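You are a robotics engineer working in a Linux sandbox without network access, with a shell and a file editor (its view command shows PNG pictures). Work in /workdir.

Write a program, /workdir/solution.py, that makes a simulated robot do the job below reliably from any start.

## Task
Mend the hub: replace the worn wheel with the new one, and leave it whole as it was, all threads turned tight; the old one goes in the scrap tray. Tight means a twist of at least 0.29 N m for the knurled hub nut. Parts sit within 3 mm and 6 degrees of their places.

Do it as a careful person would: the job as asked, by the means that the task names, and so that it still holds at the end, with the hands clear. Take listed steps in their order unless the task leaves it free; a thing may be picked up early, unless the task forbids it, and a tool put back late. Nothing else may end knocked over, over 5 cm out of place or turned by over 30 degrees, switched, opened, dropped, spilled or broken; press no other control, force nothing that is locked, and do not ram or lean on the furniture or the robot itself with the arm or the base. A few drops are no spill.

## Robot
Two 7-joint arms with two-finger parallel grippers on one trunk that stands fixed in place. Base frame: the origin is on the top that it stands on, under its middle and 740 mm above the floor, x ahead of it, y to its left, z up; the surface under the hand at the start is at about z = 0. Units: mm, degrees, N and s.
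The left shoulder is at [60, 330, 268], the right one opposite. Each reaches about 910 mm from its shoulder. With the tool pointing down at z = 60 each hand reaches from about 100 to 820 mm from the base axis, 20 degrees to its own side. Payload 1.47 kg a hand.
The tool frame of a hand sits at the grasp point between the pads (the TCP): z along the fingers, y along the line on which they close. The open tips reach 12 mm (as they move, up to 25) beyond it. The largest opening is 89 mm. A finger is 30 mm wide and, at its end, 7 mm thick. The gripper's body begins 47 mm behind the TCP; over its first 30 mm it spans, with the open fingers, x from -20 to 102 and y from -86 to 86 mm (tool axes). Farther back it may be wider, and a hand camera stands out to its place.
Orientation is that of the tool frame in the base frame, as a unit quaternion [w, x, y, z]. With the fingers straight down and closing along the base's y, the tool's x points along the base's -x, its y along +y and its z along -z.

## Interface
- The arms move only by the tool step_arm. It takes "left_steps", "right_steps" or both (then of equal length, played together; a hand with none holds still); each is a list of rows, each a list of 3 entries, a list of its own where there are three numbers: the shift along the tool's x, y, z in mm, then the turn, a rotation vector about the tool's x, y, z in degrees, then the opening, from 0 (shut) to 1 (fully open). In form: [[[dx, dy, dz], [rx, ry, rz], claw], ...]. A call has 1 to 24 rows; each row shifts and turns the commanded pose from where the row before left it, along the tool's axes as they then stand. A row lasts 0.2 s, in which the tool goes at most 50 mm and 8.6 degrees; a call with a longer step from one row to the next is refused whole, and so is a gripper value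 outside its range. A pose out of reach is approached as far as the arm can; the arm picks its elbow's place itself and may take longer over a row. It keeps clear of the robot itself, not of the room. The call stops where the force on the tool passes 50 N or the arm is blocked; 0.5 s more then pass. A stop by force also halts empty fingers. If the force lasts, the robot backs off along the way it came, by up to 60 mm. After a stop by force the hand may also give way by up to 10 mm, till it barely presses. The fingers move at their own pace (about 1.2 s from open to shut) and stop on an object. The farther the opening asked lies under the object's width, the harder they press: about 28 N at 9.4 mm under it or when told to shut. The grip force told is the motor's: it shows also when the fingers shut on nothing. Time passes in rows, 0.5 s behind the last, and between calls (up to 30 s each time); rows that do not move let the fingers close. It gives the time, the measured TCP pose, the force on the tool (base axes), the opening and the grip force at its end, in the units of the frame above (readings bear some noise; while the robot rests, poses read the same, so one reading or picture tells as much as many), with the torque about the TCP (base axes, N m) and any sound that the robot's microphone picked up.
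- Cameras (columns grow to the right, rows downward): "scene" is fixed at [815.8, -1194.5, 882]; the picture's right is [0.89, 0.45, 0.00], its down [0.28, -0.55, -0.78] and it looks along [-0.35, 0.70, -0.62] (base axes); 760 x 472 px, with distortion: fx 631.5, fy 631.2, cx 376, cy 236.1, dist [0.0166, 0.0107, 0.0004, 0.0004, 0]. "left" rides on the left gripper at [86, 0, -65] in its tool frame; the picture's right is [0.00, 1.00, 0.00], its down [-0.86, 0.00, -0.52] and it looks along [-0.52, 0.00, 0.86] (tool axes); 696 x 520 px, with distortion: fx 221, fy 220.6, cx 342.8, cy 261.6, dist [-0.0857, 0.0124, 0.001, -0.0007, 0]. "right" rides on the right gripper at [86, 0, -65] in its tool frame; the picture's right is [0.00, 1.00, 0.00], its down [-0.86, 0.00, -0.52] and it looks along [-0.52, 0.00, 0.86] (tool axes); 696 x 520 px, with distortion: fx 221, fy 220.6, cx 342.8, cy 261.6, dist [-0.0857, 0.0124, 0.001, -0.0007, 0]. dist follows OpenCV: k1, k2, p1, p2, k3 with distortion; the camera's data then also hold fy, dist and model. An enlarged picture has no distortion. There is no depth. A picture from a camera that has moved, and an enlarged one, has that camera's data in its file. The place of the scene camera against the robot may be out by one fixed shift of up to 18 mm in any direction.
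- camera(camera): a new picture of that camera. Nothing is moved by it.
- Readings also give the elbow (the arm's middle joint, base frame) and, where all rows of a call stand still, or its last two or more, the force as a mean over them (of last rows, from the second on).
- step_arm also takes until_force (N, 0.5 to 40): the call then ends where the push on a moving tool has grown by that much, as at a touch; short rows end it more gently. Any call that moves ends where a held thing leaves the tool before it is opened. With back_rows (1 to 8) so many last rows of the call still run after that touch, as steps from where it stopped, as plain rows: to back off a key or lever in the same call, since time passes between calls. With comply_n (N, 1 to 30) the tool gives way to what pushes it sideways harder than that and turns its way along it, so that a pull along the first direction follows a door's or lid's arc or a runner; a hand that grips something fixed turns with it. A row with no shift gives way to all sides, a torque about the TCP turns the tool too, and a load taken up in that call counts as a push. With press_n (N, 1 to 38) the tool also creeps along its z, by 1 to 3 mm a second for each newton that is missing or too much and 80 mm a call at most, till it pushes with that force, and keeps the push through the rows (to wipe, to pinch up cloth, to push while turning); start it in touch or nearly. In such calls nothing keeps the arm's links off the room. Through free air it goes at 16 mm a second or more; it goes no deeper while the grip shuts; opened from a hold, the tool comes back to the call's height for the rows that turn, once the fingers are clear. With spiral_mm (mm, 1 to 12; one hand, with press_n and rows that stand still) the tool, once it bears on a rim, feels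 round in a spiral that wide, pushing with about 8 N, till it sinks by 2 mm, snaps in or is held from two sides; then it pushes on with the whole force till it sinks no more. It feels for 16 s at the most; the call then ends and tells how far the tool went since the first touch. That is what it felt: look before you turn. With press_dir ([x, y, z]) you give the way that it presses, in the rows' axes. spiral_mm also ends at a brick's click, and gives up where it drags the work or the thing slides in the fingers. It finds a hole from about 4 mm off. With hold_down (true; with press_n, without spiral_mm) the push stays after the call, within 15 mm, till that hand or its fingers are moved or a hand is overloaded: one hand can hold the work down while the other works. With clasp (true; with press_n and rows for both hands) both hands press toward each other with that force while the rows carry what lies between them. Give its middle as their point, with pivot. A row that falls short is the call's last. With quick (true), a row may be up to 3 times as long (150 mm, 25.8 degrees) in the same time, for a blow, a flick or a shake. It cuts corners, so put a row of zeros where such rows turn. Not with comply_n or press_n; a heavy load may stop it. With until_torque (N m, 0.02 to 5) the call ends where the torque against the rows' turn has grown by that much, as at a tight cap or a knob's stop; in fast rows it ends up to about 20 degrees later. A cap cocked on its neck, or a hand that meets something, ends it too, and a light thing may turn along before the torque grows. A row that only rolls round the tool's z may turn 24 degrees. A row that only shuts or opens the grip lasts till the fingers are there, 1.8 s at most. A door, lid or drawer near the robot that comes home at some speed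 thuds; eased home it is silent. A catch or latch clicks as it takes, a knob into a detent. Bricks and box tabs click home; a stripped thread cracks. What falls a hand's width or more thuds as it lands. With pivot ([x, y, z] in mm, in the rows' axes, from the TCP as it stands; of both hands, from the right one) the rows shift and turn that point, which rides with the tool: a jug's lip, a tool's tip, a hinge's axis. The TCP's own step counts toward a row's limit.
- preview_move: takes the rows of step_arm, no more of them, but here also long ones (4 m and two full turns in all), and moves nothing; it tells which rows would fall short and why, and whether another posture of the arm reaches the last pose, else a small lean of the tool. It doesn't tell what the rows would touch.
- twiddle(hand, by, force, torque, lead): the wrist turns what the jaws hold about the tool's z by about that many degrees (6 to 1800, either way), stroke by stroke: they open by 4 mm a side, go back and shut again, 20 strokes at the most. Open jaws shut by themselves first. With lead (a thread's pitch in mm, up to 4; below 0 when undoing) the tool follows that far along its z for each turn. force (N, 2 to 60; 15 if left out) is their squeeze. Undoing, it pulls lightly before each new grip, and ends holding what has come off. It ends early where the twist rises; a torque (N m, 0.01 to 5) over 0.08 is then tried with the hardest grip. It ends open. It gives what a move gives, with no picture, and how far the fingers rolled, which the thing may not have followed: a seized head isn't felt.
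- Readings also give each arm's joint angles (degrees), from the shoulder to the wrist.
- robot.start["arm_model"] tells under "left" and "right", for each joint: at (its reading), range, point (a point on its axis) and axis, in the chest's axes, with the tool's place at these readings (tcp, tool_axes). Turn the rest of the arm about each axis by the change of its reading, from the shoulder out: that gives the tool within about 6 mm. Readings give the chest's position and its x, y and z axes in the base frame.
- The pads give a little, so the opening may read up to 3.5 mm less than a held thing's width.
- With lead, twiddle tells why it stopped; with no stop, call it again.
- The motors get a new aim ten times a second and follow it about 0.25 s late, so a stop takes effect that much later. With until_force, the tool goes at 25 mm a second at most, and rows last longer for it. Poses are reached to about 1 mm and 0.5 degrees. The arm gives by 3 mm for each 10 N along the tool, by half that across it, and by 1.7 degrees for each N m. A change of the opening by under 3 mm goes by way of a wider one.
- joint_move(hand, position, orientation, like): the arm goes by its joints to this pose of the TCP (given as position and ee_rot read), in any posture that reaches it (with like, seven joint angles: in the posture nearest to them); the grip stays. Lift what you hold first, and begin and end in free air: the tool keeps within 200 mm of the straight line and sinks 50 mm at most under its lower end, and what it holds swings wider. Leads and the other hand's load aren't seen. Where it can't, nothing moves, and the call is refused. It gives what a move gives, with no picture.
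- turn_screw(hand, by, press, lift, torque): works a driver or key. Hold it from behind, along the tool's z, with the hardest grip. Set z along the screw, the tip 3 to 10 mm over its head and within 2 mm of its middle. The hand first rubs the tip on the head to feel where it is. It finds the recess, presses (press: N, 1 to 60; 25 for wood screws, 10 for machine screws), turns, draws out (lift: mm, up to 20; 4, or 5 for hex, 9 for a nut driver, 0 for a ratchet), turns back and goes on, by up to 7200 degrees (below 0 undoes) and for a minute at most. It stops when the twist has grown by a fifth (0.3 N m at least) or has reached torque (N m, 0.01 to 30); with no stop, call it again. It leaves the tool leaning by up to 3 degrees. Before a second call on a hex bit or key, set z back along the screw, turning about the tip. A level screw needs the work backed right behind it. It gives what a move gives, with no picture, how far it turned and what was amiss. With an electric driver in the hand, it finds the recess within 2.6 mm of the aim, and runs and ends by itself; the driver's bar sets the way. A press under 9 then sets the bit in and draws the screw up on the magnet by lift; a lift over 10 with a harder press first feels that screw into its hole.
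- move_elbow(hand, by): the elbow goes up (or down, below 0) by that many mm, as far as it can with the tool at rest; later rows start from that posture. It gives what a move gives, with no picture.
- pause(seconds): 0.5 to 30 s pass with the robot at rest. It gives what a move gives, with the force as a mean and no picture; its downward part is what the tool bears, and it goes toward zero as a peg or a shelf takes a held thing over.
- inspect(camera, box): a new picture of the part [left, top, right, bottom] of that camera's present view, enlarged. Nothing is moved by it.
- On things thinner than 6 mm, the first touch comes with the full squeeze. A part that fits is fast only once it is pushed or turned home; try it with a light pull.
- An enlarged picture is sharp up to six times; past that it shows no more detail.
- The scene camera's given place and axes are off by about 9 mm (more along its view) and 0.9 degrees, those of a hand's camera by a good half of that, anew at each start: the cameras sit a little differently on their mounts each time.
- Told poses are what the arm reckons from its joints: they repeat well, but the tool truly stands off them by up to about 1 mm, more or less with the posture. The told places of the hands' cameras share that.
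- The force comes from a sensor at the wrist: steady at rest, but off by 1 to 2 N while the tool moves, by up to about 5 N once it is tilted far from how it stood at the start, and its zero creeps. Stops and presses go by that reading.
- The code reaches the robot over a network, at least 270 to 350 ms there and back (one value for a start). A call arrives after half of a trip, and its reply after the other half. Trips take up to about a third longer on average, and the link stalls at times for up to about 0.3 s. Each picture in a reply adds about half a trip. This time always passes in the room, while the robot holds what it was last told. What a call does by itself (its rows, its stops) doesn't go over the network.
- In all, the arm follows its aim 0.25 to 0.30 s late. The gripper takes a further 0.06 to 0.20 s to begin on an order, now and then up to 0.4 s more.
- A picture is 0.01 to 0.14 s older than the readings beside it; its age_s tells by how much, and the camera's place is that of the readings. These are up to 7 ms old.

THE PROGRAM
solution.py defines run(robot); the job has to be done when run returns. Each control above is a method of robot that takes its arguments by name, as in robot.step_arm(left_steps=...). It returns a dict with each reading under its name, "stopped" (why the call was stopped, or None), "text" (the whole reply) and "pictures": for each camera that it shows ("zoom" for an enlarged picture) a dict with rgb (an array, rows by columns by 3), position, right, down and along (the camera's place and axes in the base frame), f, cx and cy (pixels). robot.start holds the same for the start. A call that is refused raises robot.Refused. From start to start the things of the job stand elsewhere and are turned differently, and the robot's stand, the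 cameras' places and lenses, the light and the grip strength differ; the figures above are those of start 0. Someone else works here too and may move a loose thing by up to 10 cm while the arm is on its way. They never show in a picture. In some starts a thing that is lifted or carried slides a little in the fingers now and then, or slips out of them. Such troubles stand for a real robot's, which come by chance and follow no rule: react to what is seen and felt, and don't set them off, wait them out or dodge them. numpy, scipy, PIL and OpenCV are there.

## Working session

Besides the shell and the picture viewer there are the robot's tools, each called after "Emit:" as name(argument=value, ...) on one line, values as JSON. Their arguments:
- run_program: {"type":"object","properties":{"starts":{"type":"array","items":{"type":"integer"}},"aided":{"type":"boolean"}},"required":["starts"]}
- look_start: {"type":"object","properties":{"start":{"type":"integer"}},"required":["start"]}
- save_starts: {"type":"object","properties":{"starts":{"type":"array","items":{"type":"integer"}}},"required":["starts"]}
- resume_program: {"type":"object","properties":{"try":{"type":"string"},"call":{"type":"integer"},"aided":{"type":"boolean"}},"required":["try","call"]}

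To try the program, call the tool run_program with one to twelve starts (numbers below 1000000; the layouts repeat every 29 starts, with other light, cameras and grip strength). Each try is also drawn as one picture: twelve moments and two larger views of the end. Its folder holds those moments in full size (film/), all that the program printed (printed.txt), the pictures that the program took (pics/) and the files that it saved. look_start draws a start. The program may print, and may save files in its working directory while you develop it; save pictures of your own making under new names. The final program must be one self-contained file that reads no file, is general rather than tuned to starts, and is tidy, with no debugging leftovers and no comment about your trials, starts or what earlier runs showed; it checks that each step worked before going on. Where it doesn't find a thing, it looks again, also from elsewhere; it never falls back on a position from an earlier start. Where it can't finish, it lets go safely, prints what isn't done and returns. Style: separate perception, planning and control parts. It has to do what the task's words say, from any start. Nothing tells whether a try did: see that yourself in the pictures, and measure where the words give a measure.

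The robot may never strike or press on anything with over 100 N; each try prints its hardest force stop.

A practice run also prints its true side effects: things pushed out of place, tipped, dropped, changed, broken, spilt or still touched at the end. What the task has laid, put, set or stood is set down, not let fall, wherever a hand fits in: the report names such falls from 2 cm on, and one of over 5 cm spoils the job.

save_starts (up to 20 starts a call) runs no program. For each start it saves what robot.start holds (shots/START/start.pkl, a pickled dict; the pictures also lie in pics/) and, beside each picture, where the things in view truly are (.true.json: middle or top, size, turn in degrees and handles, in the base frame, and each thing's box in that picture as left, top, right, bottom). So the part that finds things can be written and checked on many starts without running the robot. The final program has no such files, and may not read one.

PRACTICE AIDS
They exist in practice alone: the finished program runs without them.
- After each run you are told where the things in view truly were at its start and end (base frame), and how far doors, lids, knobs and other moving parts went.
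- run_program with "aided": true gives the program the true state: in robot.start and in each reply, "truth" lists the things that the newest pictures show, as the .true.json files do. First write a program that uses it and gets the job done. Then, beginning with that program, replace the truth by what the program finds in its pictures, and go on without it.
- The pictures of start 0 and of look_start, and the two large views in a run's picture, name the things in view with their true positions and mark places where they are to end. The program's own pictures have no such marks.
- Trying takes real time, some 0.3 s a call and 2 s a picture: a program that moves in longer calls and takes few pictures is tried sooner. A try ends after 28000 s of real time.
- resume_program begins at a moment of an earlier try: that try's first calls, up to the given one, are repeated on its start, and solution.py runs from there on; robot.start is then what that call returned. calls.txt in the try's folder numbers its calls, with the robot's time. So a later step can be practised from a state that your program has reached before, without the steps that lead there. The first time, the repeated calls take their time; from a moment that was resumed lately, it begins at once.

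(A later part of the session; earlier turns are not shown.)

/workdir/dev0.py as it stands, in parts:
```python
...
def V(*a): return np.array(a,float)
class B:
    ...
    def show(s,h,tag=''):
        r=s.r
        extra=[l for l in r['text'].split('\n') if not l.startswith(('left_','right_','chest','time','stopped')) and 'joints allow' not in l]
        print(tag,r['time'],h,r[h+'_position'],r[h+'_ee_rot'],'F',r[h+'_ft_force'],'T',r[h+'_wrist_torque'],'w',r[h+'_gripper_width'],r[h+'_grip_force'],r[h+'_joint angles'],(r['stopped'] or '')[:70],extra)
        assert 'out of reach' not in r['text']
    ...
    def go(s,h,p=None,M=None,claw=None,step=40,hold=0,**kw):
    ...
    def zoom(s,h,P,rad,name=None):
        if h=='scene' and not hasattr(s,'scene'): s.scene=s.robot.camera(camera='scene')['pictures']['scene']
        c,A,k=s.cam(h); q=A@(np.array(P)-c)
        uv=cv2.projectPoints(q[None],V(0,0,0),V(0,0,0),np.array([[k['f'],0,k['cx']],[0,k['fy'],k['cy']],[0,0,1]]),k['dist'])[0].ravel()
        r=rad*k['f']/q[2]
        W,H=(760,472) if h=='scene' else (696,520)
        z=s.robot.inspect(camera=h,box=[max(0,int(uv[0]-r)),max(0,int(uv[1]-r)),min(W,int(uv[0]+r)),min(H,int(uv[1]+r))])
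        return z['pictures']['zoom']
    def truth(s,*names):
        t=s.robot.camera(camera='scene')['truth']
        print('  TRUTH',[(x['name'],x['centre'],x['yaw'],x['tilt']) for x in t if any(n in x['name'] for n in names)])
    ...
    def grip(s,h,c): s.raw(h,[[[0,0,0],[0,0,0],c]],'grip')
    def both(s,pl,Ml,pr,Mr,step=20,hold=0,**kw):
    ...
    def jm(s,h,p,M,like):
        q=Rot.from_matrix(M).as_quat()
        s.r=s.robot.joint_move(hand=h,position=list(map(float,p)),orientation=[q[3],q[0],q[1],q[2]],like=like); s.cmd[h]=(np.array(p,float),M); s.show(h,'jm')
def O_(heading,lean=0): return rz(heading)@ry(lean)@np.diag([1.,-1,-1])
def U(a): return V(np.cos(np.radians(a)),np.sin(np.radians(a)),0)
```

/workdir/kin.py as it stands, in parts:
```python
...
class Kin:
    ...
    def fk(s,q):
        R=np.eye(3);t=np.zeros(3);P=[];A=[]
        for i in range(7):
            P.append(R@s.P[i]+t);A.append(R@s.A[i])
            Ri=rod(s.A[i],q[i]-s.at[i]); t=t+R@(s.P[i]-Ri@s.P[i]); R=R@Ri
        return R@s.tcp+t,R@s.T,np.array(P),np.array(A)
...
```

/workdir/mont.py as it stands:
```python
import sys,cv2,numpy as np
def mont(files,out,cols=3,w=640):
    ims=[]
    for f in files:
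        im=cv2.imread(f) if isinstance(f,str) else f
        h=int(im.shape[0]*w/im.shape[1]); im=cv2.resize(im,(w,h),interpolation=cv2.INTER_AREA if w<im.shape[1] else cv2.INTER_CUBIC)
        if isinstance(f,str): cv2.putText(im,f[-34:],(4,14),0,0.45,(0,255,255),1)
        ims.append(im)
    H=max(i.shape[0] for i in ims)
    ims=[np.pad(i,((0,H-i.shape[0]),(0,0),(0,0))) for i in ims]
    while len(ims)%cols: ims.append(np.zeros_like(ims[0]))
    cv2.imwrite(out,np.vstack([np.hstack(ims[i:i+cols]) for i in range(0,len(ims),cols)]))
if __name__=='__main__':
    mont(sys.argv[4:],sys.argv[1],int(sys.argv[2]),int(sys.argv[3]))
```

View /workdir/my/m.png

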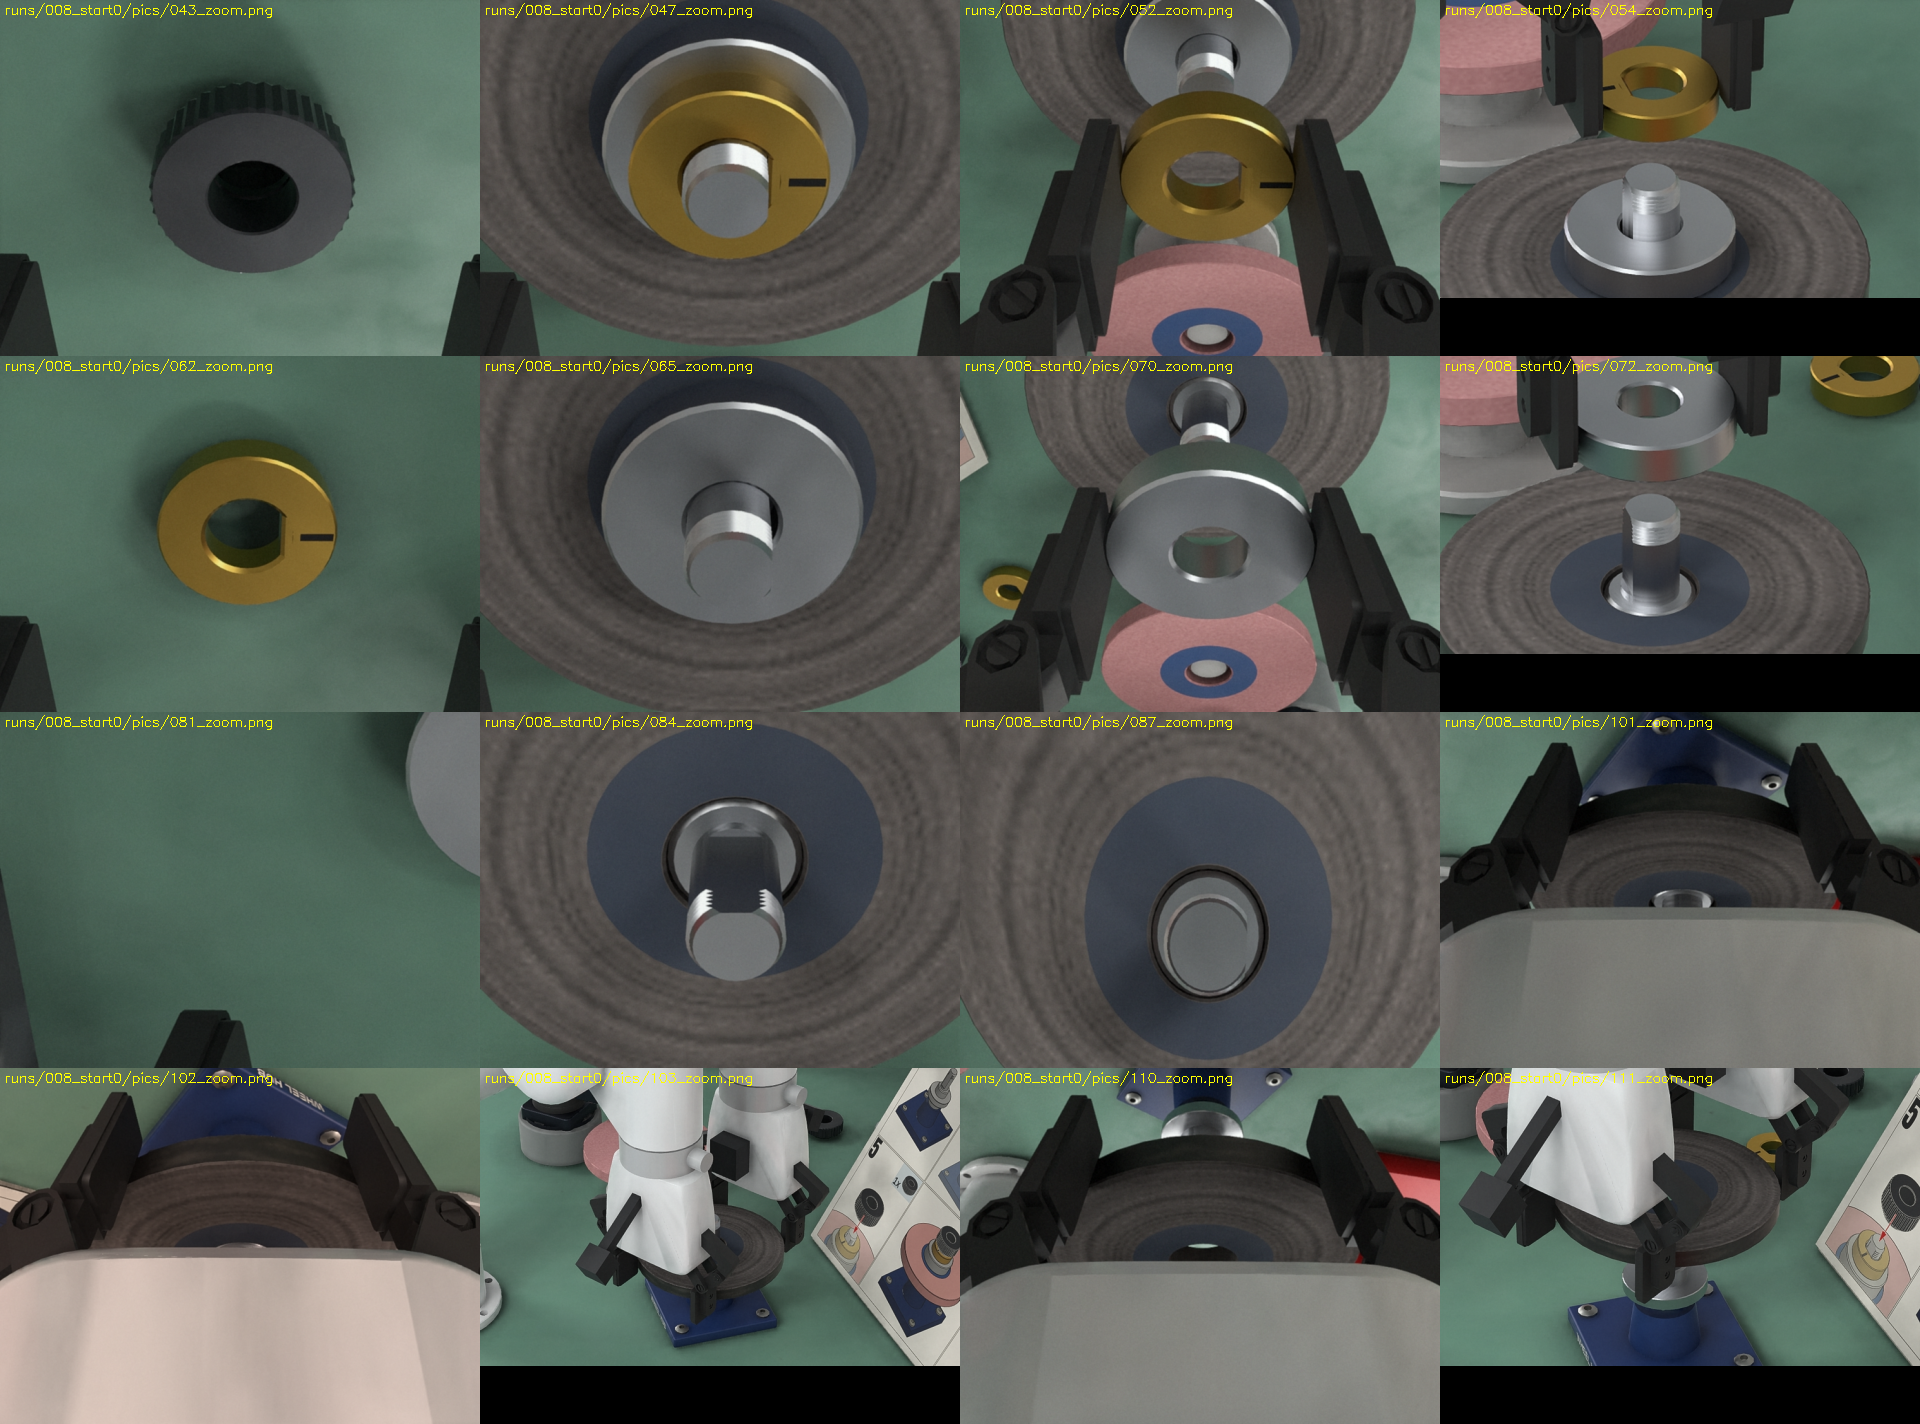

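```bash
cd /workdir; tail -3 runs/008_start0/calls.txt; head -1 runs/008_start0/printed.txt | cut -c 200-; cat > ortho.py <<'E'
import numpy as np,cv2,pickle
def proj(c,P):
    q=(P-c['position'])@np.array([c['right'],c['down'],c['along']]).T
    z=np.maximum(q[...,2],1e-3);x=q[...,0]/z;y=q[...,1]/z;r=x*x+y*y
    k1,k2,p1,p2,k3=c.get('dist',[0]*5);g=1+k1*r+k2*r*r
    u=c['f']*(x*g+2*p1*x*y+p2*(r+2*x*x))+c['cx'];v=c.get('fy',c['f'])*(y*g+p1*(r+2*y*y)+2*p2*x*y)+c['cy']
    return u,v
def ortho(c,z=0,s=3):
    X,Y=np.meshgrid(np.arange(-300,900,s),np.arange(700,-900,-s))
    u,v=proj(c,np.dstack([X,Y,X*0+z]))
    return cv2.remap(np.ascontiguousarray(c['rgb'][...,::-1]),np.clip(u,-9,9999).astype('f4'),np.clip(v,-9,9999).astype('f4'),1)
if __name__=='__main__':
    from mont import mont
    ims=[]
    for s in (0,1,2,3):
        im=ortho(pickle.load(open(f'shots/{s}/start.pkl','rb'))['pictures']['left'])
        for x in range(-200,900,100):
            for y in range(-800,700,100): cv2.circle(im,((x+300)//3,(700-y)//3),2 if x*y==0 else 1,(0,255,255),-1)
        ims.append(im)
    mont(ims,'my/m.png',4,400)
E
python3 ortho.py; python3 - <<'E'
from kin import *
st=pickle.load(open('shots/0/start.pkl','rb'));k=Kin(st,'left')
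for q in ([87.0, -48.8, -43.6, 156.8, -34.7, 66.9, 48.9],[90.6, -39.8, -57.0, 146.6, -36.6, 63.5, 25.0],[87.6, -37.0, -63.0, 151.4, -42.3, 56.7, 21.5]):
    t,R,P,A=k.fk(np.radians(q)); n=np.array([.7071,.7071,0]); f=-A[4]; c=P[4]-f*((P[4]-P[3])@f); print(P[3].round(),P[3]@n,'corner',c.round(),c@n,A[3].round(2))
E
cat dev0.py - > solution.py <<'E'
def run(robot):
    b=B(robot); H=V(308,-202,0); Z=V(0,0,1); O=[0,0,0]; psi=80
    def at(c,z,r,**kw): b.both(c+Z*z+r*U(psi),O_(psi),c+Z*z-r*U(psi),O_(psi-180),**kw)
    b.cmd={'left':(H+Z*130+72*U(psi),O_(psi)),'right':(H+Z*130-72*U(psi),O_(psi-180))}
    at(H,130,70,hold=3)
    S=V(290,-375,0)
    at(S,130,70,step=15,hold=3); b.truth('worn')
    at(S,25,70,step=15,hold=3); b.truth('worn')
    at(S,15.5,70,step=2,hold=3); b.truth('worn')
    at(S,15,84,step=1,hold=1); b.truth('worn')
    at(S,200,84)
    b.go('left',V(300,-50,330))
    h='right'
    t=[x for x in robot.camera(camera='right')['truth'] if x['name']=='worn wheel'][0]['centre']; S=V(t[0],t[1],0)
    def pose(hd,tau,depth,off):
        M=O_(hd,-tau); y=M[:,1]
        t=np.radians(tau); mid=depth*(1/np.tan(t)-np.tan(t))/2
        corner=S+Z*(13-depth)-U(hd)*mid+y*off
        return corner-M@V(-15,0,20.3),M
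    hd=-70
    for tau,depth in ((40,9),):
        p,M=pose(hd,tau,depth,42)
        b.go(h,p+Z*150,M,claw=.86)
        b.go(h,p+Z*20)
        b.go(h,p,step=2,hold=2,until_force=6)
        b.grip(h,0); b.zoom(h,S+Z*10,70); b.zoom('scene',S,80)
        b.go(h,p+Z*40,step=4,hold=3); b.truth('worn'); b.zoom('scene',S+Z*40,80)
        b.r=robot.pause(seconds=10); b.show(h); b.truth('worn')
        b.go(h,p+Z*45+V(513,-462,0)-S,step=15,hold=3); b.truth('worn')
        b.go(h,p+Z*2+V(513,-462,0)-S,step=2,hold=3,until_force=7); b.truth('worn')
        b.grip(h,.86)
        b.go(h,p+Z*80+V(513,-462,0)-S,step=5); b.truth('worn'); b.zoom('scene',V(513,-462,0),150)
E
```

```text
85 180.4 s camera
86 180.9 s inspect
87 181.4 s inspect
6 (left hand): the arm was blocked (forearm on somethi ['the left forearm leant on something, up to 42 N', 'stops so far: 1']
[ 86. 527. 490.] 433.4738876627166 corner [136. 518. 548.] 462.59842480533723 [ 0.7   0.49 -0.52]
[106. 495. 511.] 424.9192563584943 corner [160. 495. 567.] 463.0342302409419 [ 0.55  0.64 -0.54]
[100. 489. 516.] 416.71647136694213 corner [161. 489. 565.] 459.73836505739195 [ 0.42  0.73 -0.54]
```

View /workdir/my/m.png

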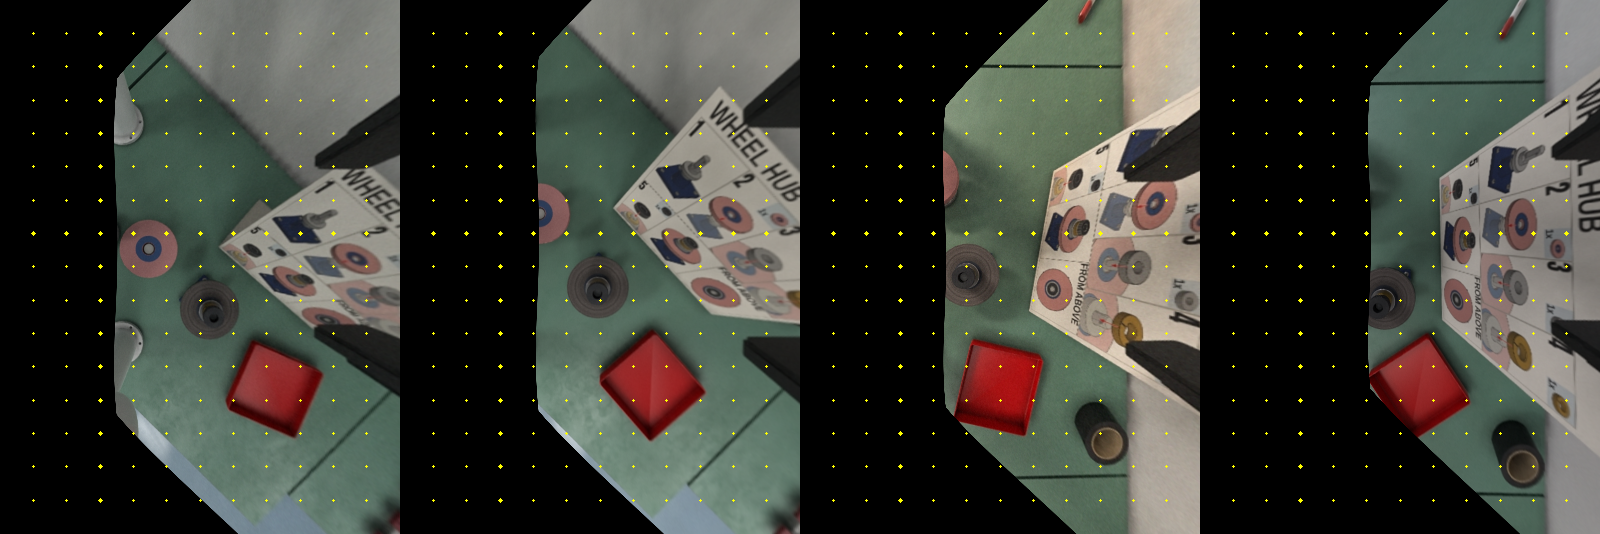

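Emit:
resume_program(try="008_start0", call=87, aided=true)

```text
start 0: the program crashed; ended at 213 s after 15 calls; force stops 1, the hardest at 52 N; side effects: none; picture: runs/009_start0/film.png
truly, at the start (base frame, mm): new wheel middle [151.0, -47.0, 63.0], turned -10.0 degrees; outer flange middle [308.0, -202.0, 86.0], turned -45.0 degrees; keyed collar middle [308.0, -202.0, 98.0], turned -45.0 degrees; knurled hub nut middle [308.0, -202.0, 113.0], turned -45.0 degrees; worn wheel middle [308.0, -202.0, 73.0], turned -45.0 degrees; scrap top [513.0, -462.0, 4.0], turned -24.0 degrees; scrap tray middle [513.0, -462.0, 13.0], turned -24.0 degrees; wheel rest middle [151.0, -47.0, 33.0], turned -10.0 degrees; leaflet middle [573.0, -105.0, 133.0], turned -41.0 degrees
truly, at the end (base frame, mm): new wheel middle [151.0, -47.0, 63.0], turned -10.0 degrees; outer flange middle [359.0, 207.0, 7.0], turned -35.0 degrees; keyed collar middle [270.0, 60.0, 5.0], turned -30.0 degrees; knurled hub nut middle [271.0, 179.0, 10.0], turned -9.0 degrees; worn wheel middle [293.0, -370.0, 7.0], turned -46.0 degrees; scrap top [513.0, -462.0, 4.0], turned -24.0 degrees; scrap tray middle [513.0, -462.0, 13.0], turned -24.0 degrees; wheel rest middle [151.0, -47.0, 33.0], turned -10.0 degrees; leaflet middle [573.0, -105.0, 133.0], turned -41.0 degrees
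dest at 52 N']
     [ 275.4 -457.7   15. ] 201.1 right [275.3, -457.4, 14.3] [-0.001, -0.643, 0.765, -0.002] F [-0.6, 0.3, 0.5] T [-0.04, -0.09, -0.01] w 88.8 0.1 [-41.4, -10.4, 13.6, 173.2, 7.9, 16.9, 64.2]  ['hardest press of base, trunk or arm so far: 68 N', 'stops so far: 8, the hardest at 52 N']
  TRUTH [('worn wheel', [293.0, -370.0, 7.0], -46.0, 0)]
both [ 304.6 -292.3  200. ] 204.4 left [305.2, -290.1, 199.4] [0.002, 0.766, 0.643, -0.005] F [-0.4, 0.1, -0.2] T [-0.02, -0.07, 0.01] w 88.5 0.0 [79.2, 44.4, -19.7, 59.7, 14.5, 77.7, 141.8]  ['hardest press of base, trunk or arm so far: 68 N', 'stops so far: 8, the hardest at 52 N']
     [ 275.4 -457.7  200. ] 204.4 right [275.0, -457.6, 199.6] [0.001, -0.643, 0.765, 0.0] F [-0.5, -0.4, 0.3] T [0.07, -0.07, -0.01] w 88.8 0.1 [-40.1, -45.7, 8.3, 158.6, 6.6, 66.9, 63.0]  ['hardest press of base, trunk or arm so far: 68 N', 'stops so far: 8, the hardest at 52 N']
go [300. -50. 330.] 206.8 left [299.7, -46.6, 326.3] [0.003, 0.766, 0.643, -0.006] F [-0.2, 0.3, 0.5] T [-0.06, -0.04, -0.01] w 88.8 0.0 [82.3, -7.3, -23.4, 108.2, -2.4, 78.2, 139.5]  ['hardest press of base, trunk or arm so far: 68 N', 'stops so far: 8, the hardest at 52 N']
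go [ 252.5 -381.4  179.2] 210.9 right [251.7, -381.3, 178.3] [0.195, 0.77, -0.537, 0.283] F [-0.6, -0.1, -0.3] T [-0.01, -0.08, 0.06] w 76.8 0.1 [46.9, -69.5, -11.3, 176.4, -46.6, 92.7, 120.7]  ['hardest press of base, trunk or arm so far: 68 N', 'stops so far: 8, the hardest at 52 N']
go [ 252.5 -381.4   49.2] 212.7 right [252.8, -379.2, 81.1] [0.195, 0.771, -0.538, 0.28] F [0.0, 0.1, -0.5] T [-0.04, -0.02, 0.0] w 76.8 0.1 [85.2, -93.2, -70.2, 181.3, -89.4, 128.6, 149.1]  ['right hand out of reach, approached as far as the arm can: row 4 (row 4: joint 4 at its end (1 is at the shoulder); short by 33.0 mm and 0.0 degrees)', 'hardest press of base, trunk or arm so far: 68 N', 'stops so far: 8, the hardest at 52 N']
Traceback (most recent call last):
  File "solution.py", line 103, in run
    b.go(h,p+Z*20)
    ~~~~^^^^^^^^^^
  File "solution.py", line 35, in go
    s.show(h,'go %s'%p.round(1))
    ~~~~~~^^^^^^^^^^^^^^^^^^^^^^
  File "solution.py", line 17, in show
    assert 'out of reach' not in r['text']
           ^^^^^^^^^^^^^^^^^^^^^^^^^^^^^^^
AssertionError
```

```bash
cd /workdir; cat > last.sh <<'E'
#!/bin/bash
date; d=$(ls -d runs/* | tail -1); echo $d; cat $d/printed.txt | sed -E "s/\[-?[01]\.[0-9]+, -?[01]\.[0-9]+, -?[01]\.[0-9]+, -?[01]\.[0-9]+\] //; s/'hardest press[^']*'//; s/'stops so far[^']*'//; s/\[(-?[0-9.]+, ){6}-?[0-9.]+\]//" | cut -c1-${1:-200}
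ls $d/pics/*zoom.png >/dev/null 2>&1 && python3 mont.py my/m.png 4 480 $d/pics/*zoom.png
E
chmod +x last.sh; ./last.sh
```

```text
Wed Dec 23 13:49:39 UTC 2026
runs/009_start0
both [ 320.2 -133.1  130. ] 183.3 left [321.4, -127.5, 126.0] F [-1.4, 11.8, -1.5] T [-0.08, -0.1, -0.35] w 89.2 1.5   [, ]
     [ 295.8 -270.9  130. ] 183.3 right [294.4, -274.0, 128.3] F [0.7, -11.6, -2.8] T [-0.09, 0.01, -0.14] w 89.2 0.3   [, ]
both [ 302.2 -306.1  130. ] 187.1 left [305.0, -300.9, 125.6] F [-0.9, 15.2, -1.7] T [-0.14, -0.12, -0.35] w 89.2 1.0   [, ]
     [ 277.8 -443.9  130. ] 187.1 right [277.7, -447.6, 130.5] F [0.2, -14.9, -2.8] T [-0.09, 0.05, -0.16] w 89.2 0.4   [, ]
  TRUTH [('worn wheel', [291.0, -374.0, 131.0], -45.0, 3)]
both [ 302.2 -306.1   25. ] 190.7 left [307.4, -299.6, 41.6] F [-5.7, 28.5, 30.2] T [1.67, -0.4, -0.2] w 88.8 0.9   [, ]
     [ 277.8 -443.9   25. ] 190.7 right [280.1, -446.7, 26.9] F [3.1, -9.0, -2.4] T [0.03, 0.1, -0.31] w 89.2 0.4   [, ]
  TRUTH [('worn wheel', [294.0, -373.0, 36.0], -45.0, 6)]
both [ 302.2 -306.1   15.5] 192.9 left [309.6, -299.2, 41.5] F [0.5, -0.4, -0.1] T [0.04, 0.04, 0.0] w 88.5 0.0  stopped in row 5 (left hand): the force on the tool passed its limit a [, ]
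     [ 277.8 -443.9   15.5] 192.9 right [280.2, -446.8, 19.8] F [0.1, -0.2, 0.2] T [0.03, 0.03, -0.01] w 88.8 0.0  stopped in row 5 (left hand): the force on the tool passed its limit a [, ]
  TRUTH [('worn wheel', [293.0, -370.0, 7.0], -46.0, 0)]
both [ 304.6 -292.3   15. ] 201.1 left [307.6, -298.8, 41.7] F [-1.5, -1.8, 33.2] T [3.2, -0.26, -0.04] w 88.5 0.1   [, ]
     [ 275.4 -457.7   15. ] 201.1 right [275.3, -457.4, 14.3] F [-0.6, 0.3, 0.5] T [-0.04, -0.09, -0.01] w 88.8 0.1   [, ]
  TRUTH [('worn wheel', [293.0, -370.0, 7.0], -46.0, 0)]
both [ 304.6 -292.3  200. ] 204.4 left [305.2, -290.1, 199.4] F [-0.4, 0.1, -0.2] T [-0.02, -0.07, 0.01] w 88.5 0.0   [, ]
     [ 275.4 -457.7  200. ] 204.4 right [275.0, -457.6, 199.6] F [-0.5, -0.4, 0.3] T [0.07, -0.07, -0.01] w 88.8 0.1   [, ]
go [300. -50. 330.] 206.8 left [299.7, -46.6, 326.3] F [-0.2, 0.3, 0.5] T [-0.06, -0.04, -0.01] w 88.8 0.0   [, ]
go [ 252.5 -381.4  179.2] 210.9 right [251.7, -381.3, 178.3] F [-0.6, -0.1, -0.3] T [-0.01, -0.08, 0.06] w 76.8 0.1   [, ]
go [ 252.5 -381.4   49.2] 212.7 right [252.8, -379.2, 81.1] F [0.0, 0.1, -0.5] T [-0.04, -0.02, 0.0] w 76.8 0.1   ['right hand out of reach, approached as far as the arm can: row 4 (row 4: joint 4 at 
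Traceback (most recent call last):
  File "solution.py", line 103, in run
    b.go(h,p+Z*20)
    ~~~~^^^^^^^^^^
  File "solution.py", line 35, in go
    s.show(h,'go %s'%p.round(1))
    ~~~~~~^^^^^^^^^^^^^^^^^^^^^^
  File "solution.py", line 17, in show
    assert 'out of reach' not in r['text']
           ^^^^^^^^^^^^^^^^^^^^^^^^^^^^^^^
AssertionError
```

View /workdir/my/m.png

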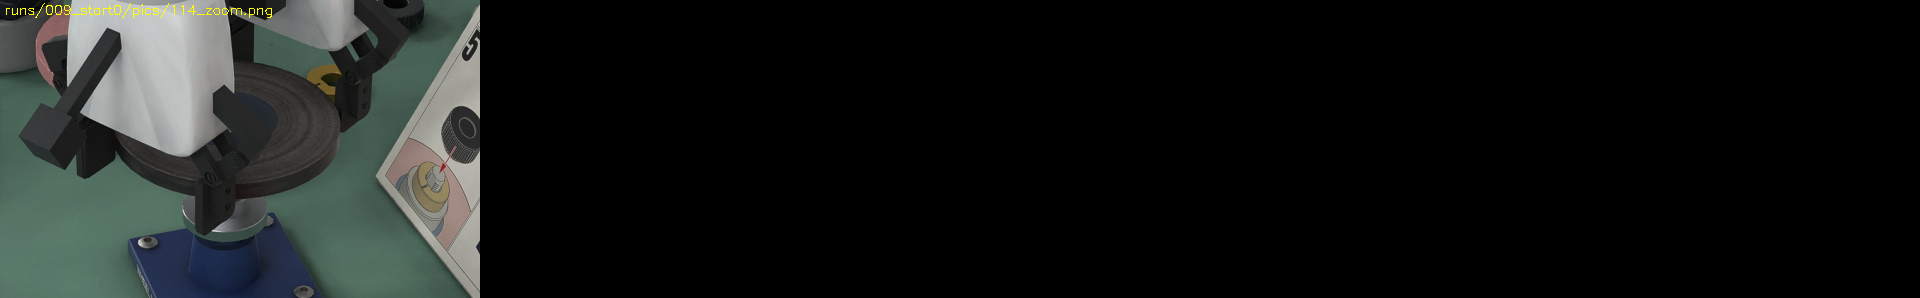

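```bash
cd /workdir; tail -5 runs/009_start0/calls.txt; cat dev0.py - > solution.py <<'E'
def run(robot):
    b=B(robot); Z=V(0,0,1); O=[0,0,0]
    h='right'
    def where():
        t=[x for x in robot.camera(camera='right')['truth'] if x['name']=='worn wheel'][0]['centre']; return V(t[0],t[1],0)
    S=where()
    def pose(hd,tau,depth,off):
        M=O_(hd,-tau); y=M[:,1]
        t=np.radians(tau); mid=min(15*np.cos(t),depth*(1/np.tan(t+1e-6)-np.tan(t))/2)
        corner=S+Z*(13-depth)-U(hd)*mid+y*off
        return corner-M@V(-15,0,20.3),M
    hd=90
    p,M=pose(hd,35,9,42)
    b.jm(h,p+Z*170,M,[-40,-20,0,140,40,60,-110]); b.grip(h,.8)
    for tau,depth in ((35,10),(20,9),(0,10)):
        p,M=pose(hd,tau,depth,39)
        b.go(h,p+Z*25,M)
        b.zoom(h,S+Z*10,40)
        b.go(h,p,step=2,hold=2,until_force=6)
        if b.r['stopped'] and b.pose(h)[0][2]>p[2]+4:
            b.go(h,p+Z*25,step=5); continue
        b.grip(h,0); b.zoom(h,S+Z*10,40); b.zoom('scene',S,80)
        b.go(h,p+Z*18,step=3,hold=3); b.truth('worn'); b.zoom('scene',S+Z*20,80)
        b.r=robot.pause(seconds=10); b.show(h); b.truth('worn')
        b.go(h,p-Z*2,step=2,hold=3,until_force=7); b.truth('worn')
        b.grip(h,.8)
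        b.go(h,p+Z*40,step=5); S=where()
E
```

```text
98 204.4 s step_arm
99 206.8 s step_arm
100 207.1 s camera
101 210.9 s step_arm
102 212.7 s step_arm
```

Emit:
resume_program(try="009_start0", call=99, aided=true)

```text
start 0: the program ran to its end; ended at 309 s after 52 calls; force stops 1, the hardest at 52 N; side effects: wh worn is still touched; picture: runs/010_start0/film.png
truly, at the start (base frame, mm): new wheel middle [151.0, -47.0, 63.0], turned -10.0 degrees; outer flange middle [308.0, -202.0, 86.0], turned -45.0 degrees; keyed collar middle [308.0, -202.0, 98.0], turned -45.0 degrees; knurled hub nut middle [308.0, -202.0, 113.0], turned -45.0 degrees; worn wheel middle [308.0, -202.0, 73.0], turned -45.0 degrees; scrap top [513.0, -462.0, 4.0], turned -24.0 degrees; scrap tray middle [513.0, -462.0, 13.0], turned -24.0 degrees; wheel rest middle [151.0, -47.0, 33.0], turned -10.0 degrees; leaflet middle [573.0, -105.0, 133.0], turned -41.0 degrees
truly, at the end (base frame, mm): new wheel middle [151.0, -47.0, 63.0], turned -10.0 degrees; keyed collar middle [270.0, 60.0, 5.0], turned -30.0 degrees; knurled hub nut middle [271.0, 179.0, 10.0], turned -9.0 degrees; worn wheel middle [278.0, -378.0, 45.0], turned -37.0 degrees; scrap top [513.0, -462.0, 4.0], turned -24.0 degrees; scrap tray middle [513.0, -462.0, 13.0], turned -24.0 degrees; wheel rest middle [151.0, -47.0, 33.0], turned -10.0 degrees; leaflet middle [573.0, -105.0, 133.0], turned -41.0 degrees
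trunk or arm so far: 68 N', 'stops so far: 8, the hardest at 52 N']
go [ 320.  -379.    48.3] 278.5 right [319.5, -379.1, 48.1] [0.008, 0.707, 0.708, 0.006] F [-0.3, -0.1, 0.2] T [0.02, -0.04, 0.0] w 72.0 0.0 [-16.7, -18.3, 7.5, 171.0, 5.3, 26.1, -104.4]  ['hardest press of base, trunk or arm so far: 68 N', 'stops so far: 8, the hardest at 52 N']
go [ 320.  -379.    23.3] 282.8 right [319.7, -378.9, 23.4] [0.007, 0.706, 0.708, 0.005] F [-0.2, 0.1, 0.2] T [0.0, -0.03, 0.0] w 72.0 0.0 [-17.0, -10.9, 7.7, 171.3, 4.7, 18.5, -104.0]  ['hardest press of base, trunk or arm so far: 68 N', 'stops so far: 8, the hardest at 52 N']
grip 284.9 right [319.9, -378.7, 23.9] [0.008, 0.706, 0.708, 0.007] F [-2.7, 0.2, 14.1] T [0.1, 0.72, -0.01] w 68.5 27.4 [-16.8, -11.2, 7.6, 171.5, 4.9, 18.4, -104.2]  ['hardest press of base, trunk or arm so far: 68 N', 'stops so far: 8, the hardest at 52 N']
go [ 320.  -379.    41.3] 288.5 right [319.7, -378.3, 41.3] [0.006, 0.706, 0.708, 0.007] F [-0.4, -0.2, -4.0] T [0.04, -0.25, 0.0] w 68.5 26.9 [-16.2, -16.4, 7.0, 171.2, 5.4, 24.1, -104.6]  ['hardest press of base, trunk or arm so far: 68 N', 'stops so far: 8, the hardest at 52 N']
  TRUTH [('worn wheel', [279.0, -378.0, 24.0], -37.0, 0)]
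 300.2 right [319.7, -378.3, 41.3] [0.006, 0.706, 0.708, 0.007] F [-0.3, 0.3, -4.9] T [-0.03, -0.23, 0.0] w 68.5 27.0 [-16.2, -16.4, 7.0, 171.2, 5.4, 24.1, -104.6]  ['hardest press of base, trunk or arm so far: 68 N', 'stops so far: 8, the hardest at 52 N']
  TRUTH [('worn wheel', [279.0, -378.0, 24.0], -37.0, 0)]
go [ 320.  -379.    21.3] 303.7 right [319.7, -378.8, 23.8] [0.007, 0.706, 0.708, 0.007] F [-0.4, -0.3, -3.2] T [0.05, -0.26, 0.0] w 68.5 27.0 [-16.4, -11.1, 7.1, 171.4, 4.8, 18.6, -104.2] stopped in row 11 (right hand): the force on the tool changed by as mu ['hardest press of base, trunk or arm so far: 68 N', 'stops so far: 8, the hardest at 52 N']
  TRUTH [('worn wheel', [279.0, -378.0, 7.0], -37.0, 0)]
grip 305.8 right [320.1, -379.0, 23.0] [0.008, 0.706, 0.708, 0.008] F [0.6, 0.3, -2.0] T [-0.1, -0.09, -0.02] w 70.8 0.0 [-16.4, -10.9, 7.0, 171.5, 4.9, 18.2, -104.3]  ['hardest press of base, trunk or arm so far: 68 N', 'stops so far: 8, the hardest at 52 N']
go [ 320.  -379.    63.3] 308.3 right [319.8, -378.6, 62.0] [0.009, 0.706, 0.708, 0.009] F [0.0, -0.2, -4.3] T [0.03, -0.19, -0.01] w 70.8 0.1 [-15.6, -22.4, 6.1, 170.9, 5.1, 29.9, -104.5]  ['hardest press of base, trunk or arm so far: 68 N', 'stops so far: 8, the hardest at 52 N']
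```

```bash
cd /workdir; ./last.sh 170
```

```text
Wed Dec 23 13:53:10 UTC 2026
runs/010_start0
jm 212.1 right [335.0, -372.4, 199.4] F [-0.4, 0.2, 0.5] T [-0.07, -0.04, -0.04] w 88.8 0.1   [, ]
grip 213.6 right [335.1, -372.5, 199.4] F [-0.3, 0.3, 0.6] T [-0.09, -0.04, -0.04] w 70.8 0.0   [, ]
go [ 332.  -373.    53.2] 215.3 right [332.0, -373.1, 52.8] F [-0.2, 0.0, 0.6] T [-0.06, -0.03, -0.03] w 70.8 0.1   [, ]
go [ 332.  -373.    28.2] 219.7 right [331.9, -373.1, 28.1] F [1.3, 0.3, 1.0] T [-0.09, -0.04, -0.02] w 71.2 0.6   [, ]
grip 221.9 right [332.4, -373.3, 29.5] F [2.2, 0.4, 4.3] T [-0.09, 0.2, 0.01] w 61.2 26.7   [, ]
go [ 332.  -373.    46.2] 226.2 right [331.9, -373.3, 46.3] F [-0.6, 0.4, -4.3] T [-0.1, -0.29, -0.07] w 60.0 23.4   [, ]
  TRUTH [('worn wheel', [286.0, -371.0, 20.0], -45.0, 2)]
 238.0 right [332.0, -373.3, 46.3] F [-0.4, 0.2, -4.0] T [-0.1, -0.25, -0.05] w 60.0 23.4   [, ]
  TRUTH [('worn wheel', [286.0, -371.0, 20.0], -44.0, 2)]
go [ 332.  -373.    26.2] 241.4 right [332.1, -372.4, 32.8] F [-1.0, 0.0, -2.1] T [0.01, 0.0, -0.02] w 59.5 23.1  stopped in row 11 (right hand): the force on the tool ch
  TRUTH [('worn wheel', [286.0, -371.0, 8.0], -44.0, 1)]
grip 243.4 right [332.4, -372.5, 32.9] F [0.0, -0.1, 0.9] T [-0.07, -0.01, -0.01] w 71.5 0.1   [, ]
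go [ 332.  -373.    68.2] 245.8 right [330.9, -373.1, 68.6] F [-0.2, 0.3, 0.6] T [-0.09, -0.02, -0.03] w 71.5 0.1   [, ]
go [ 326.  -374.6   53.2] 247.6 right [325.0, -374.3, 53.5] F [-0.4, 0.6, 0.1] T [-0.08, -0.05, -0.02] w 71.5 0.0   [, ]
go [ 326.  -374.6   28.2] 251.9 right [326.0, -375.4, 28.1] F [1.0, 0.1, 1.7] T [-0.09, -0.08, -0.03] w 72.0 1.3   [, ]
grip 254.0 right [326.6, -375.2, 30.8] F [2.3, 2.3, 6.3] T [0.12, -0.13, -0.12] w 62.0 25.7   [, ]
go [ 326.  -374.6   46.2] 257.7 right [325.2, -375.3, 45.8] F [-0.4, 0.0, -5.0] T [0.04, -0.26, -0.03] w 58.5 26.8   [, ]
  TRUTH [('worn wheel', [281.0, -379.0, 17.0], -37.0, 3)]
 269.5 right [325.3, -375.6, 45.9] F [0.0, -0.1, -4.1] T [0.01, -0.2, -0.01] w 58.5 26.8   [, ]
  TRUTH [('worn wheel', [281.0, -379.0, 17.0], -37.0, 3)]
go [ 326.  -374.6   26.2] 272.4 right [326.0, -375.5, 36.3] F [-0.7, 0.6, -1.7] T [-0.03, 0.01, -0.06] w 58.0 26.7  stopped in row 8 (right hand): the force on the tool c
  TRUTH [('worn wheel', [281.0, -379.0, 8.0], -37.0, 1)]
grip 274.3 right [325.8, -375.4, 36.5] F [0.0, 0.7, 0.4] T [-0.11, 0.0, -0.01] w 72.0 0.0   [, ]
go [ 326.  -374.6   68.2] 276.6 right [324.5, -374.2, 67.5] F [0.0, -0.1, 0.4] T [0.01, 0.01, 0.0] w 72.0 0.0   [, ]
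go [ 320.  -379.    48.3] 278.5 right [319.5, -379.1, 48.1] F [-0.3, -0.1, 0.2] T [0.02, -0.04, 0.0] w 72.0 0.0   [, ]
go [ 320.  -379.    23.3] 282.8 right [319.7, -378.9, 23.4] F [-0.2, 0.1, 0.2] T [0.0, -0.03, 0.0] w 72.0 0.0   [, ]
grip 284.9 right [319.9, -378.7, 23.9] F [-2.7, 0.2, 14.1] T [0.1, 0.72, -0.01] w 68.5 27.4   [, ]
go [ 320.  -379.    41.3] 288.5 right [319.7, -378.3, 41.3] F [-0.4, -0.2, -4.0] T [0.04, -0.25, 0.0] w 68.5 26.9   [, ]
  TRUTH [('worn wheel', [279.0, -378.0, 24.0], -37.0, 0)]
 300.2 right [319.7, -378.3, 41.3] F [-0.3, 0.3, -4.9] T [-0.03, -0.23, 0.0] w 68.5 27.0   [, ]
  TRUTH [('worn wheel', [279.0, -378.0, 24.0], -37.0, 0)]
go [ 320.  -379.    21.3] 303.7 right [319.7, -378.8, 23.8] F [-0.4, -0.3, -3.2] T [0.05, -0.26, 0.0] w 68.5 27.0  stopped in row 11 (right hand): the force on the tool c
  TRUTH [('worn wheel', [279.0, -378.0, 7.0], -37.0, 0)]
grip 305.8 right [320.1, -379.0, 23.0] F [0.6, 0.3, -2.0] T [-0.1, -0.09, -0.02] w 70.8 0.0   [, ]
go [ 320.  -379.    63.3] 308.3 right [319.8, -378.6, 62.0] F [0.0, -0.2, -4.3] T [0.03, -0.19, -0.01] w 70.8 0.1   [, ]
```

View /workdir/my/m.png

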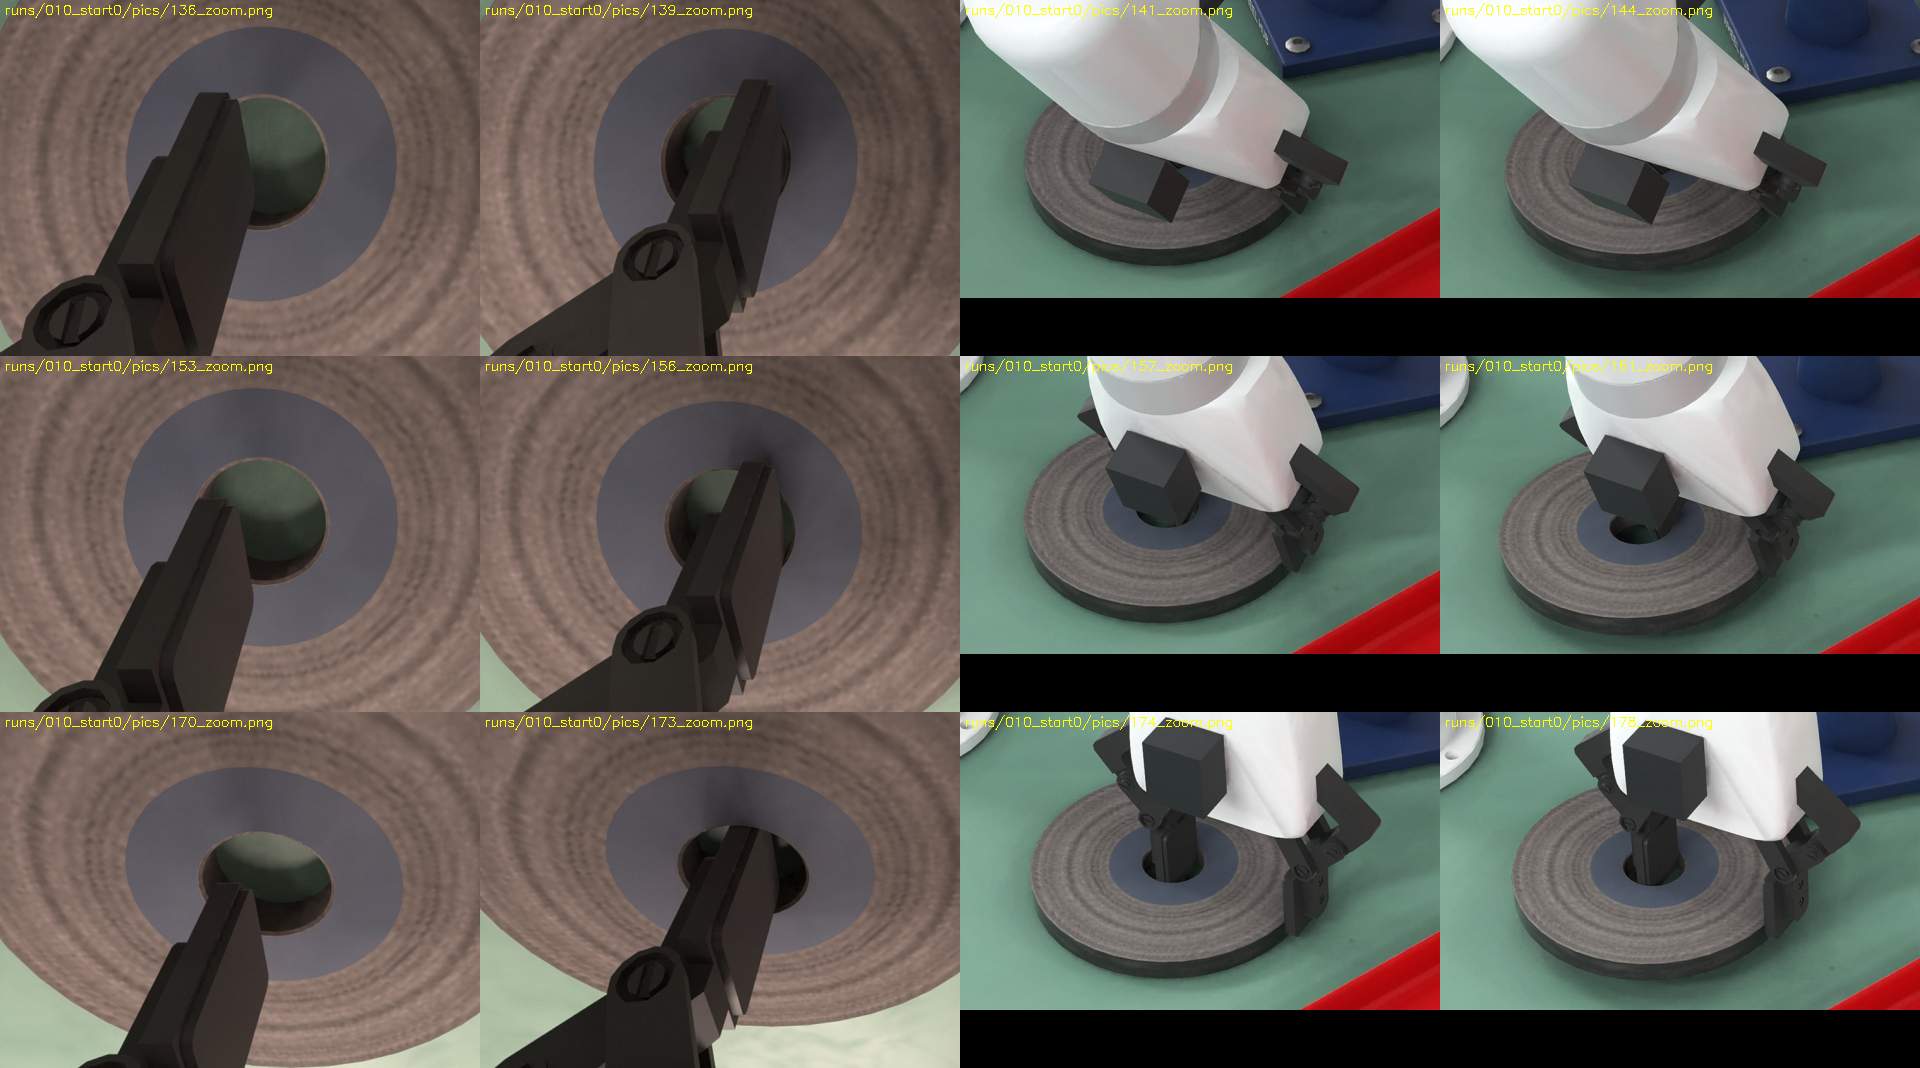

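```bash
cd /workdir; mkdir -p src; cat > src/a_base.py <<'E'
"""Change the wheel on the hub.

One hand undoes the nut and parks it, the keyed collar and the flange on the
bench. A wheel is wider than a gripper opens, so both hands clasp it by the
rim. The worn wheel is set on the bench and taken on to the scrap tray by one
hand, with a finger in its bore. The new wheel is fitted, the small parts go
back in their order and the nut is turned tight against the wrist's sensor.

Sections: geometry, perception, planning, control, the job.
Units: mm, degrees, N and N m; everything is in the base frame unless noted.
"""
from dataclasses import dataclass

import cv2
import numpy as np
from scipy import ndimage
from scipy.optimize import least_squares, minimize
from scipy.spatial.transform import Rotation


# =============================================================================
# Geometry
# =============================================================================

@dataclass(frozen=True)
class Part:
    """A ring-shaped part; seat is the height of its underside on the hub."""
    name: str
    radius: float
    bore: float
    height: float
    seat: float


NEW_WHEEL = Part("new wheel", 75.0, 16.0, 13.0, 66.0)
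WORN_WHEEL = Part("worn wheel", 75.0, 16.0, 13.0, 66.0)
FLANGE = Part("outer flange", 29.0, 10.5, 14.0, 79.0)
COLLAR = Part("keyed collar", 22.0, 10.5, 10.0, 93.0)
NUT = Part("hub nut", 24.0, 10.0, 19.0, 103.0)

LABEL_RADIUS = 34.0         # the blue label round a wheel's bore
SPINDLE_TOP = 113.0
REST_SEAT = 56.0            # underside of the new wheel on its rest
TRAY_SIZE = (220.0, 210.0)
TRAY_RIM, TRAY_FLOOR = 26.0, 4.0
PITCH = 1.5
FULL_OPENING = 88.8
UP = np.array([0.0, 0.0, 1.0])


class Trouble(Exception):
    """A step that did not work."""


def vec(*values):
    return np.array(values, float)


def at_height(point, z):
    return vec(point[0], point[1], z)


def direction(angle):
    """Level unit vector(s) at this bearing."""
    angle = np.radians(angle)
    return np.stack([np.cos(angle), np.sin(angle), np.zeros_like(angle)], -1)


def bearing(vector):
    return float(np.degrees(np.arctan2(vector[1], vector[0])))


def wrapped(angle):
    return (angle + 180.0) % 360.0 - 180.0


def level_distance(a, b):
    return float(np.hypot(a[0] - b[0], a[1] - b[1]))


def turn(rotation_vector):
    return Rotation.from_rotvec(rotation_vector, degrees=True).as_matrix()


def tool_axes(heading, lean=0.0):
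    """Fingers down, the camera's side toward heading; a lean raises that side."""
    return turn(UP * heading) @ turn(vec(0, -lean, 0)) @ np.diag([1.0, -1.0, -1.0])


def tip_reach(opening):
    """How far the fingertips stand beyond the TCP; they swing on 55 mm links."""
    return float(np.sqrt(55.0 ** 2 - (opening / 2 - 8.9) ** 2) - 30.0)

E
cat > overlay.py <<'E'
from kin import *
from ortho import proj
from mont import mont
import cv2
def spheres(k,q,sg):
    t,R,P,A=k.fk(q)
    S=P[1]; up=(P[2]-S)/np.linalg.norm(P[2]-S); E=P[3]; W=P[4]
    f=A[4]*np.sign(A[4]@(W-E)); C=W-f*((W-E)@f)
    a2,a4,a6=A[1],A[3],A[5]
    L=[(S-[0,0,z],48) for z in (0,60,120,180,240)]+[(S+a2*65*sg[0],50),(S+a2*75*sg[0]+up*70,42),(S+a2*50*sg[0]+up*135,45),(S+up*165,46),(S+up*230,45),(E,48),(E+a4*60*sg[1],48),
      ((E+C)/2+f*40+a4*70*sg[1],42),(C+f*100+a4*45*sg[1],45),(C+f*130,45),(C+f*190,43),(C+f*245+a6*15*sg[2],43),(W-f*50+a6*55*sg[2],36),(W+a6*50*sg[2],40),(W,42),(P[6],44),(t-R[:,2]*200,44),(t-R[:,2]*160,42)]
    for p,r in [((0,15,-120),40),((0,-15,-120),40),((0,28,-80),32),((0,-28,-80),32),((0,65,-60),22),((0,-65,-60),22),((0,56,-28),18),((0,-56,-28),18),((92,0,-72),24),((60,0,-100),12)]:
        L.append((t+R@np.array(p),r))
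    return L,[(S,a2),(E,a4),(W,a6)]
if __name__=='__main__':
  ims=[]
  for s,box in [(6,(90,60,490,380)),(7,(150,0,550,320)),(35,(120,60,640,472)),(13,(60,0,660,472)),(24,(100,0,550,350)),(33,(100,0,700,472))]:
    st=pickle.load(open(f'shots/{s}/start.pkl','rb')); c=st['pictures']['scene']; im=cv2.resize(c['rgb'][...,::-1],None,fx=2,fy=2,interpolation=cv2.INTER_CUBIC)
    for h in ('left','right'):
        k=Kin(st,h); L,ax=spheres(k,k.at,(1,1,1))
        for p,r in L:
            u,v=proj(c,p); d=(p-c['position'])@c['along']; cv2.circle(im,(int(2*u),int(2*v)),int(2*r*c['f']/d),(0,0,255),1)
        for p,a in ax:
            u,v=proj(c,p);u2,v2=proj(c,p+a*150); cv2.line(im,(int(2*u),int(2*v)),(int(2*u2),int(2*v2)),(255,0,0),2)
    ims.append(im[2*box[1]:2*box[3],2*box[0]:2*box[2]])
  mont(ims,'my/m.png',3,640)
E
python3 overlay.py
```

```text
(no output)
```

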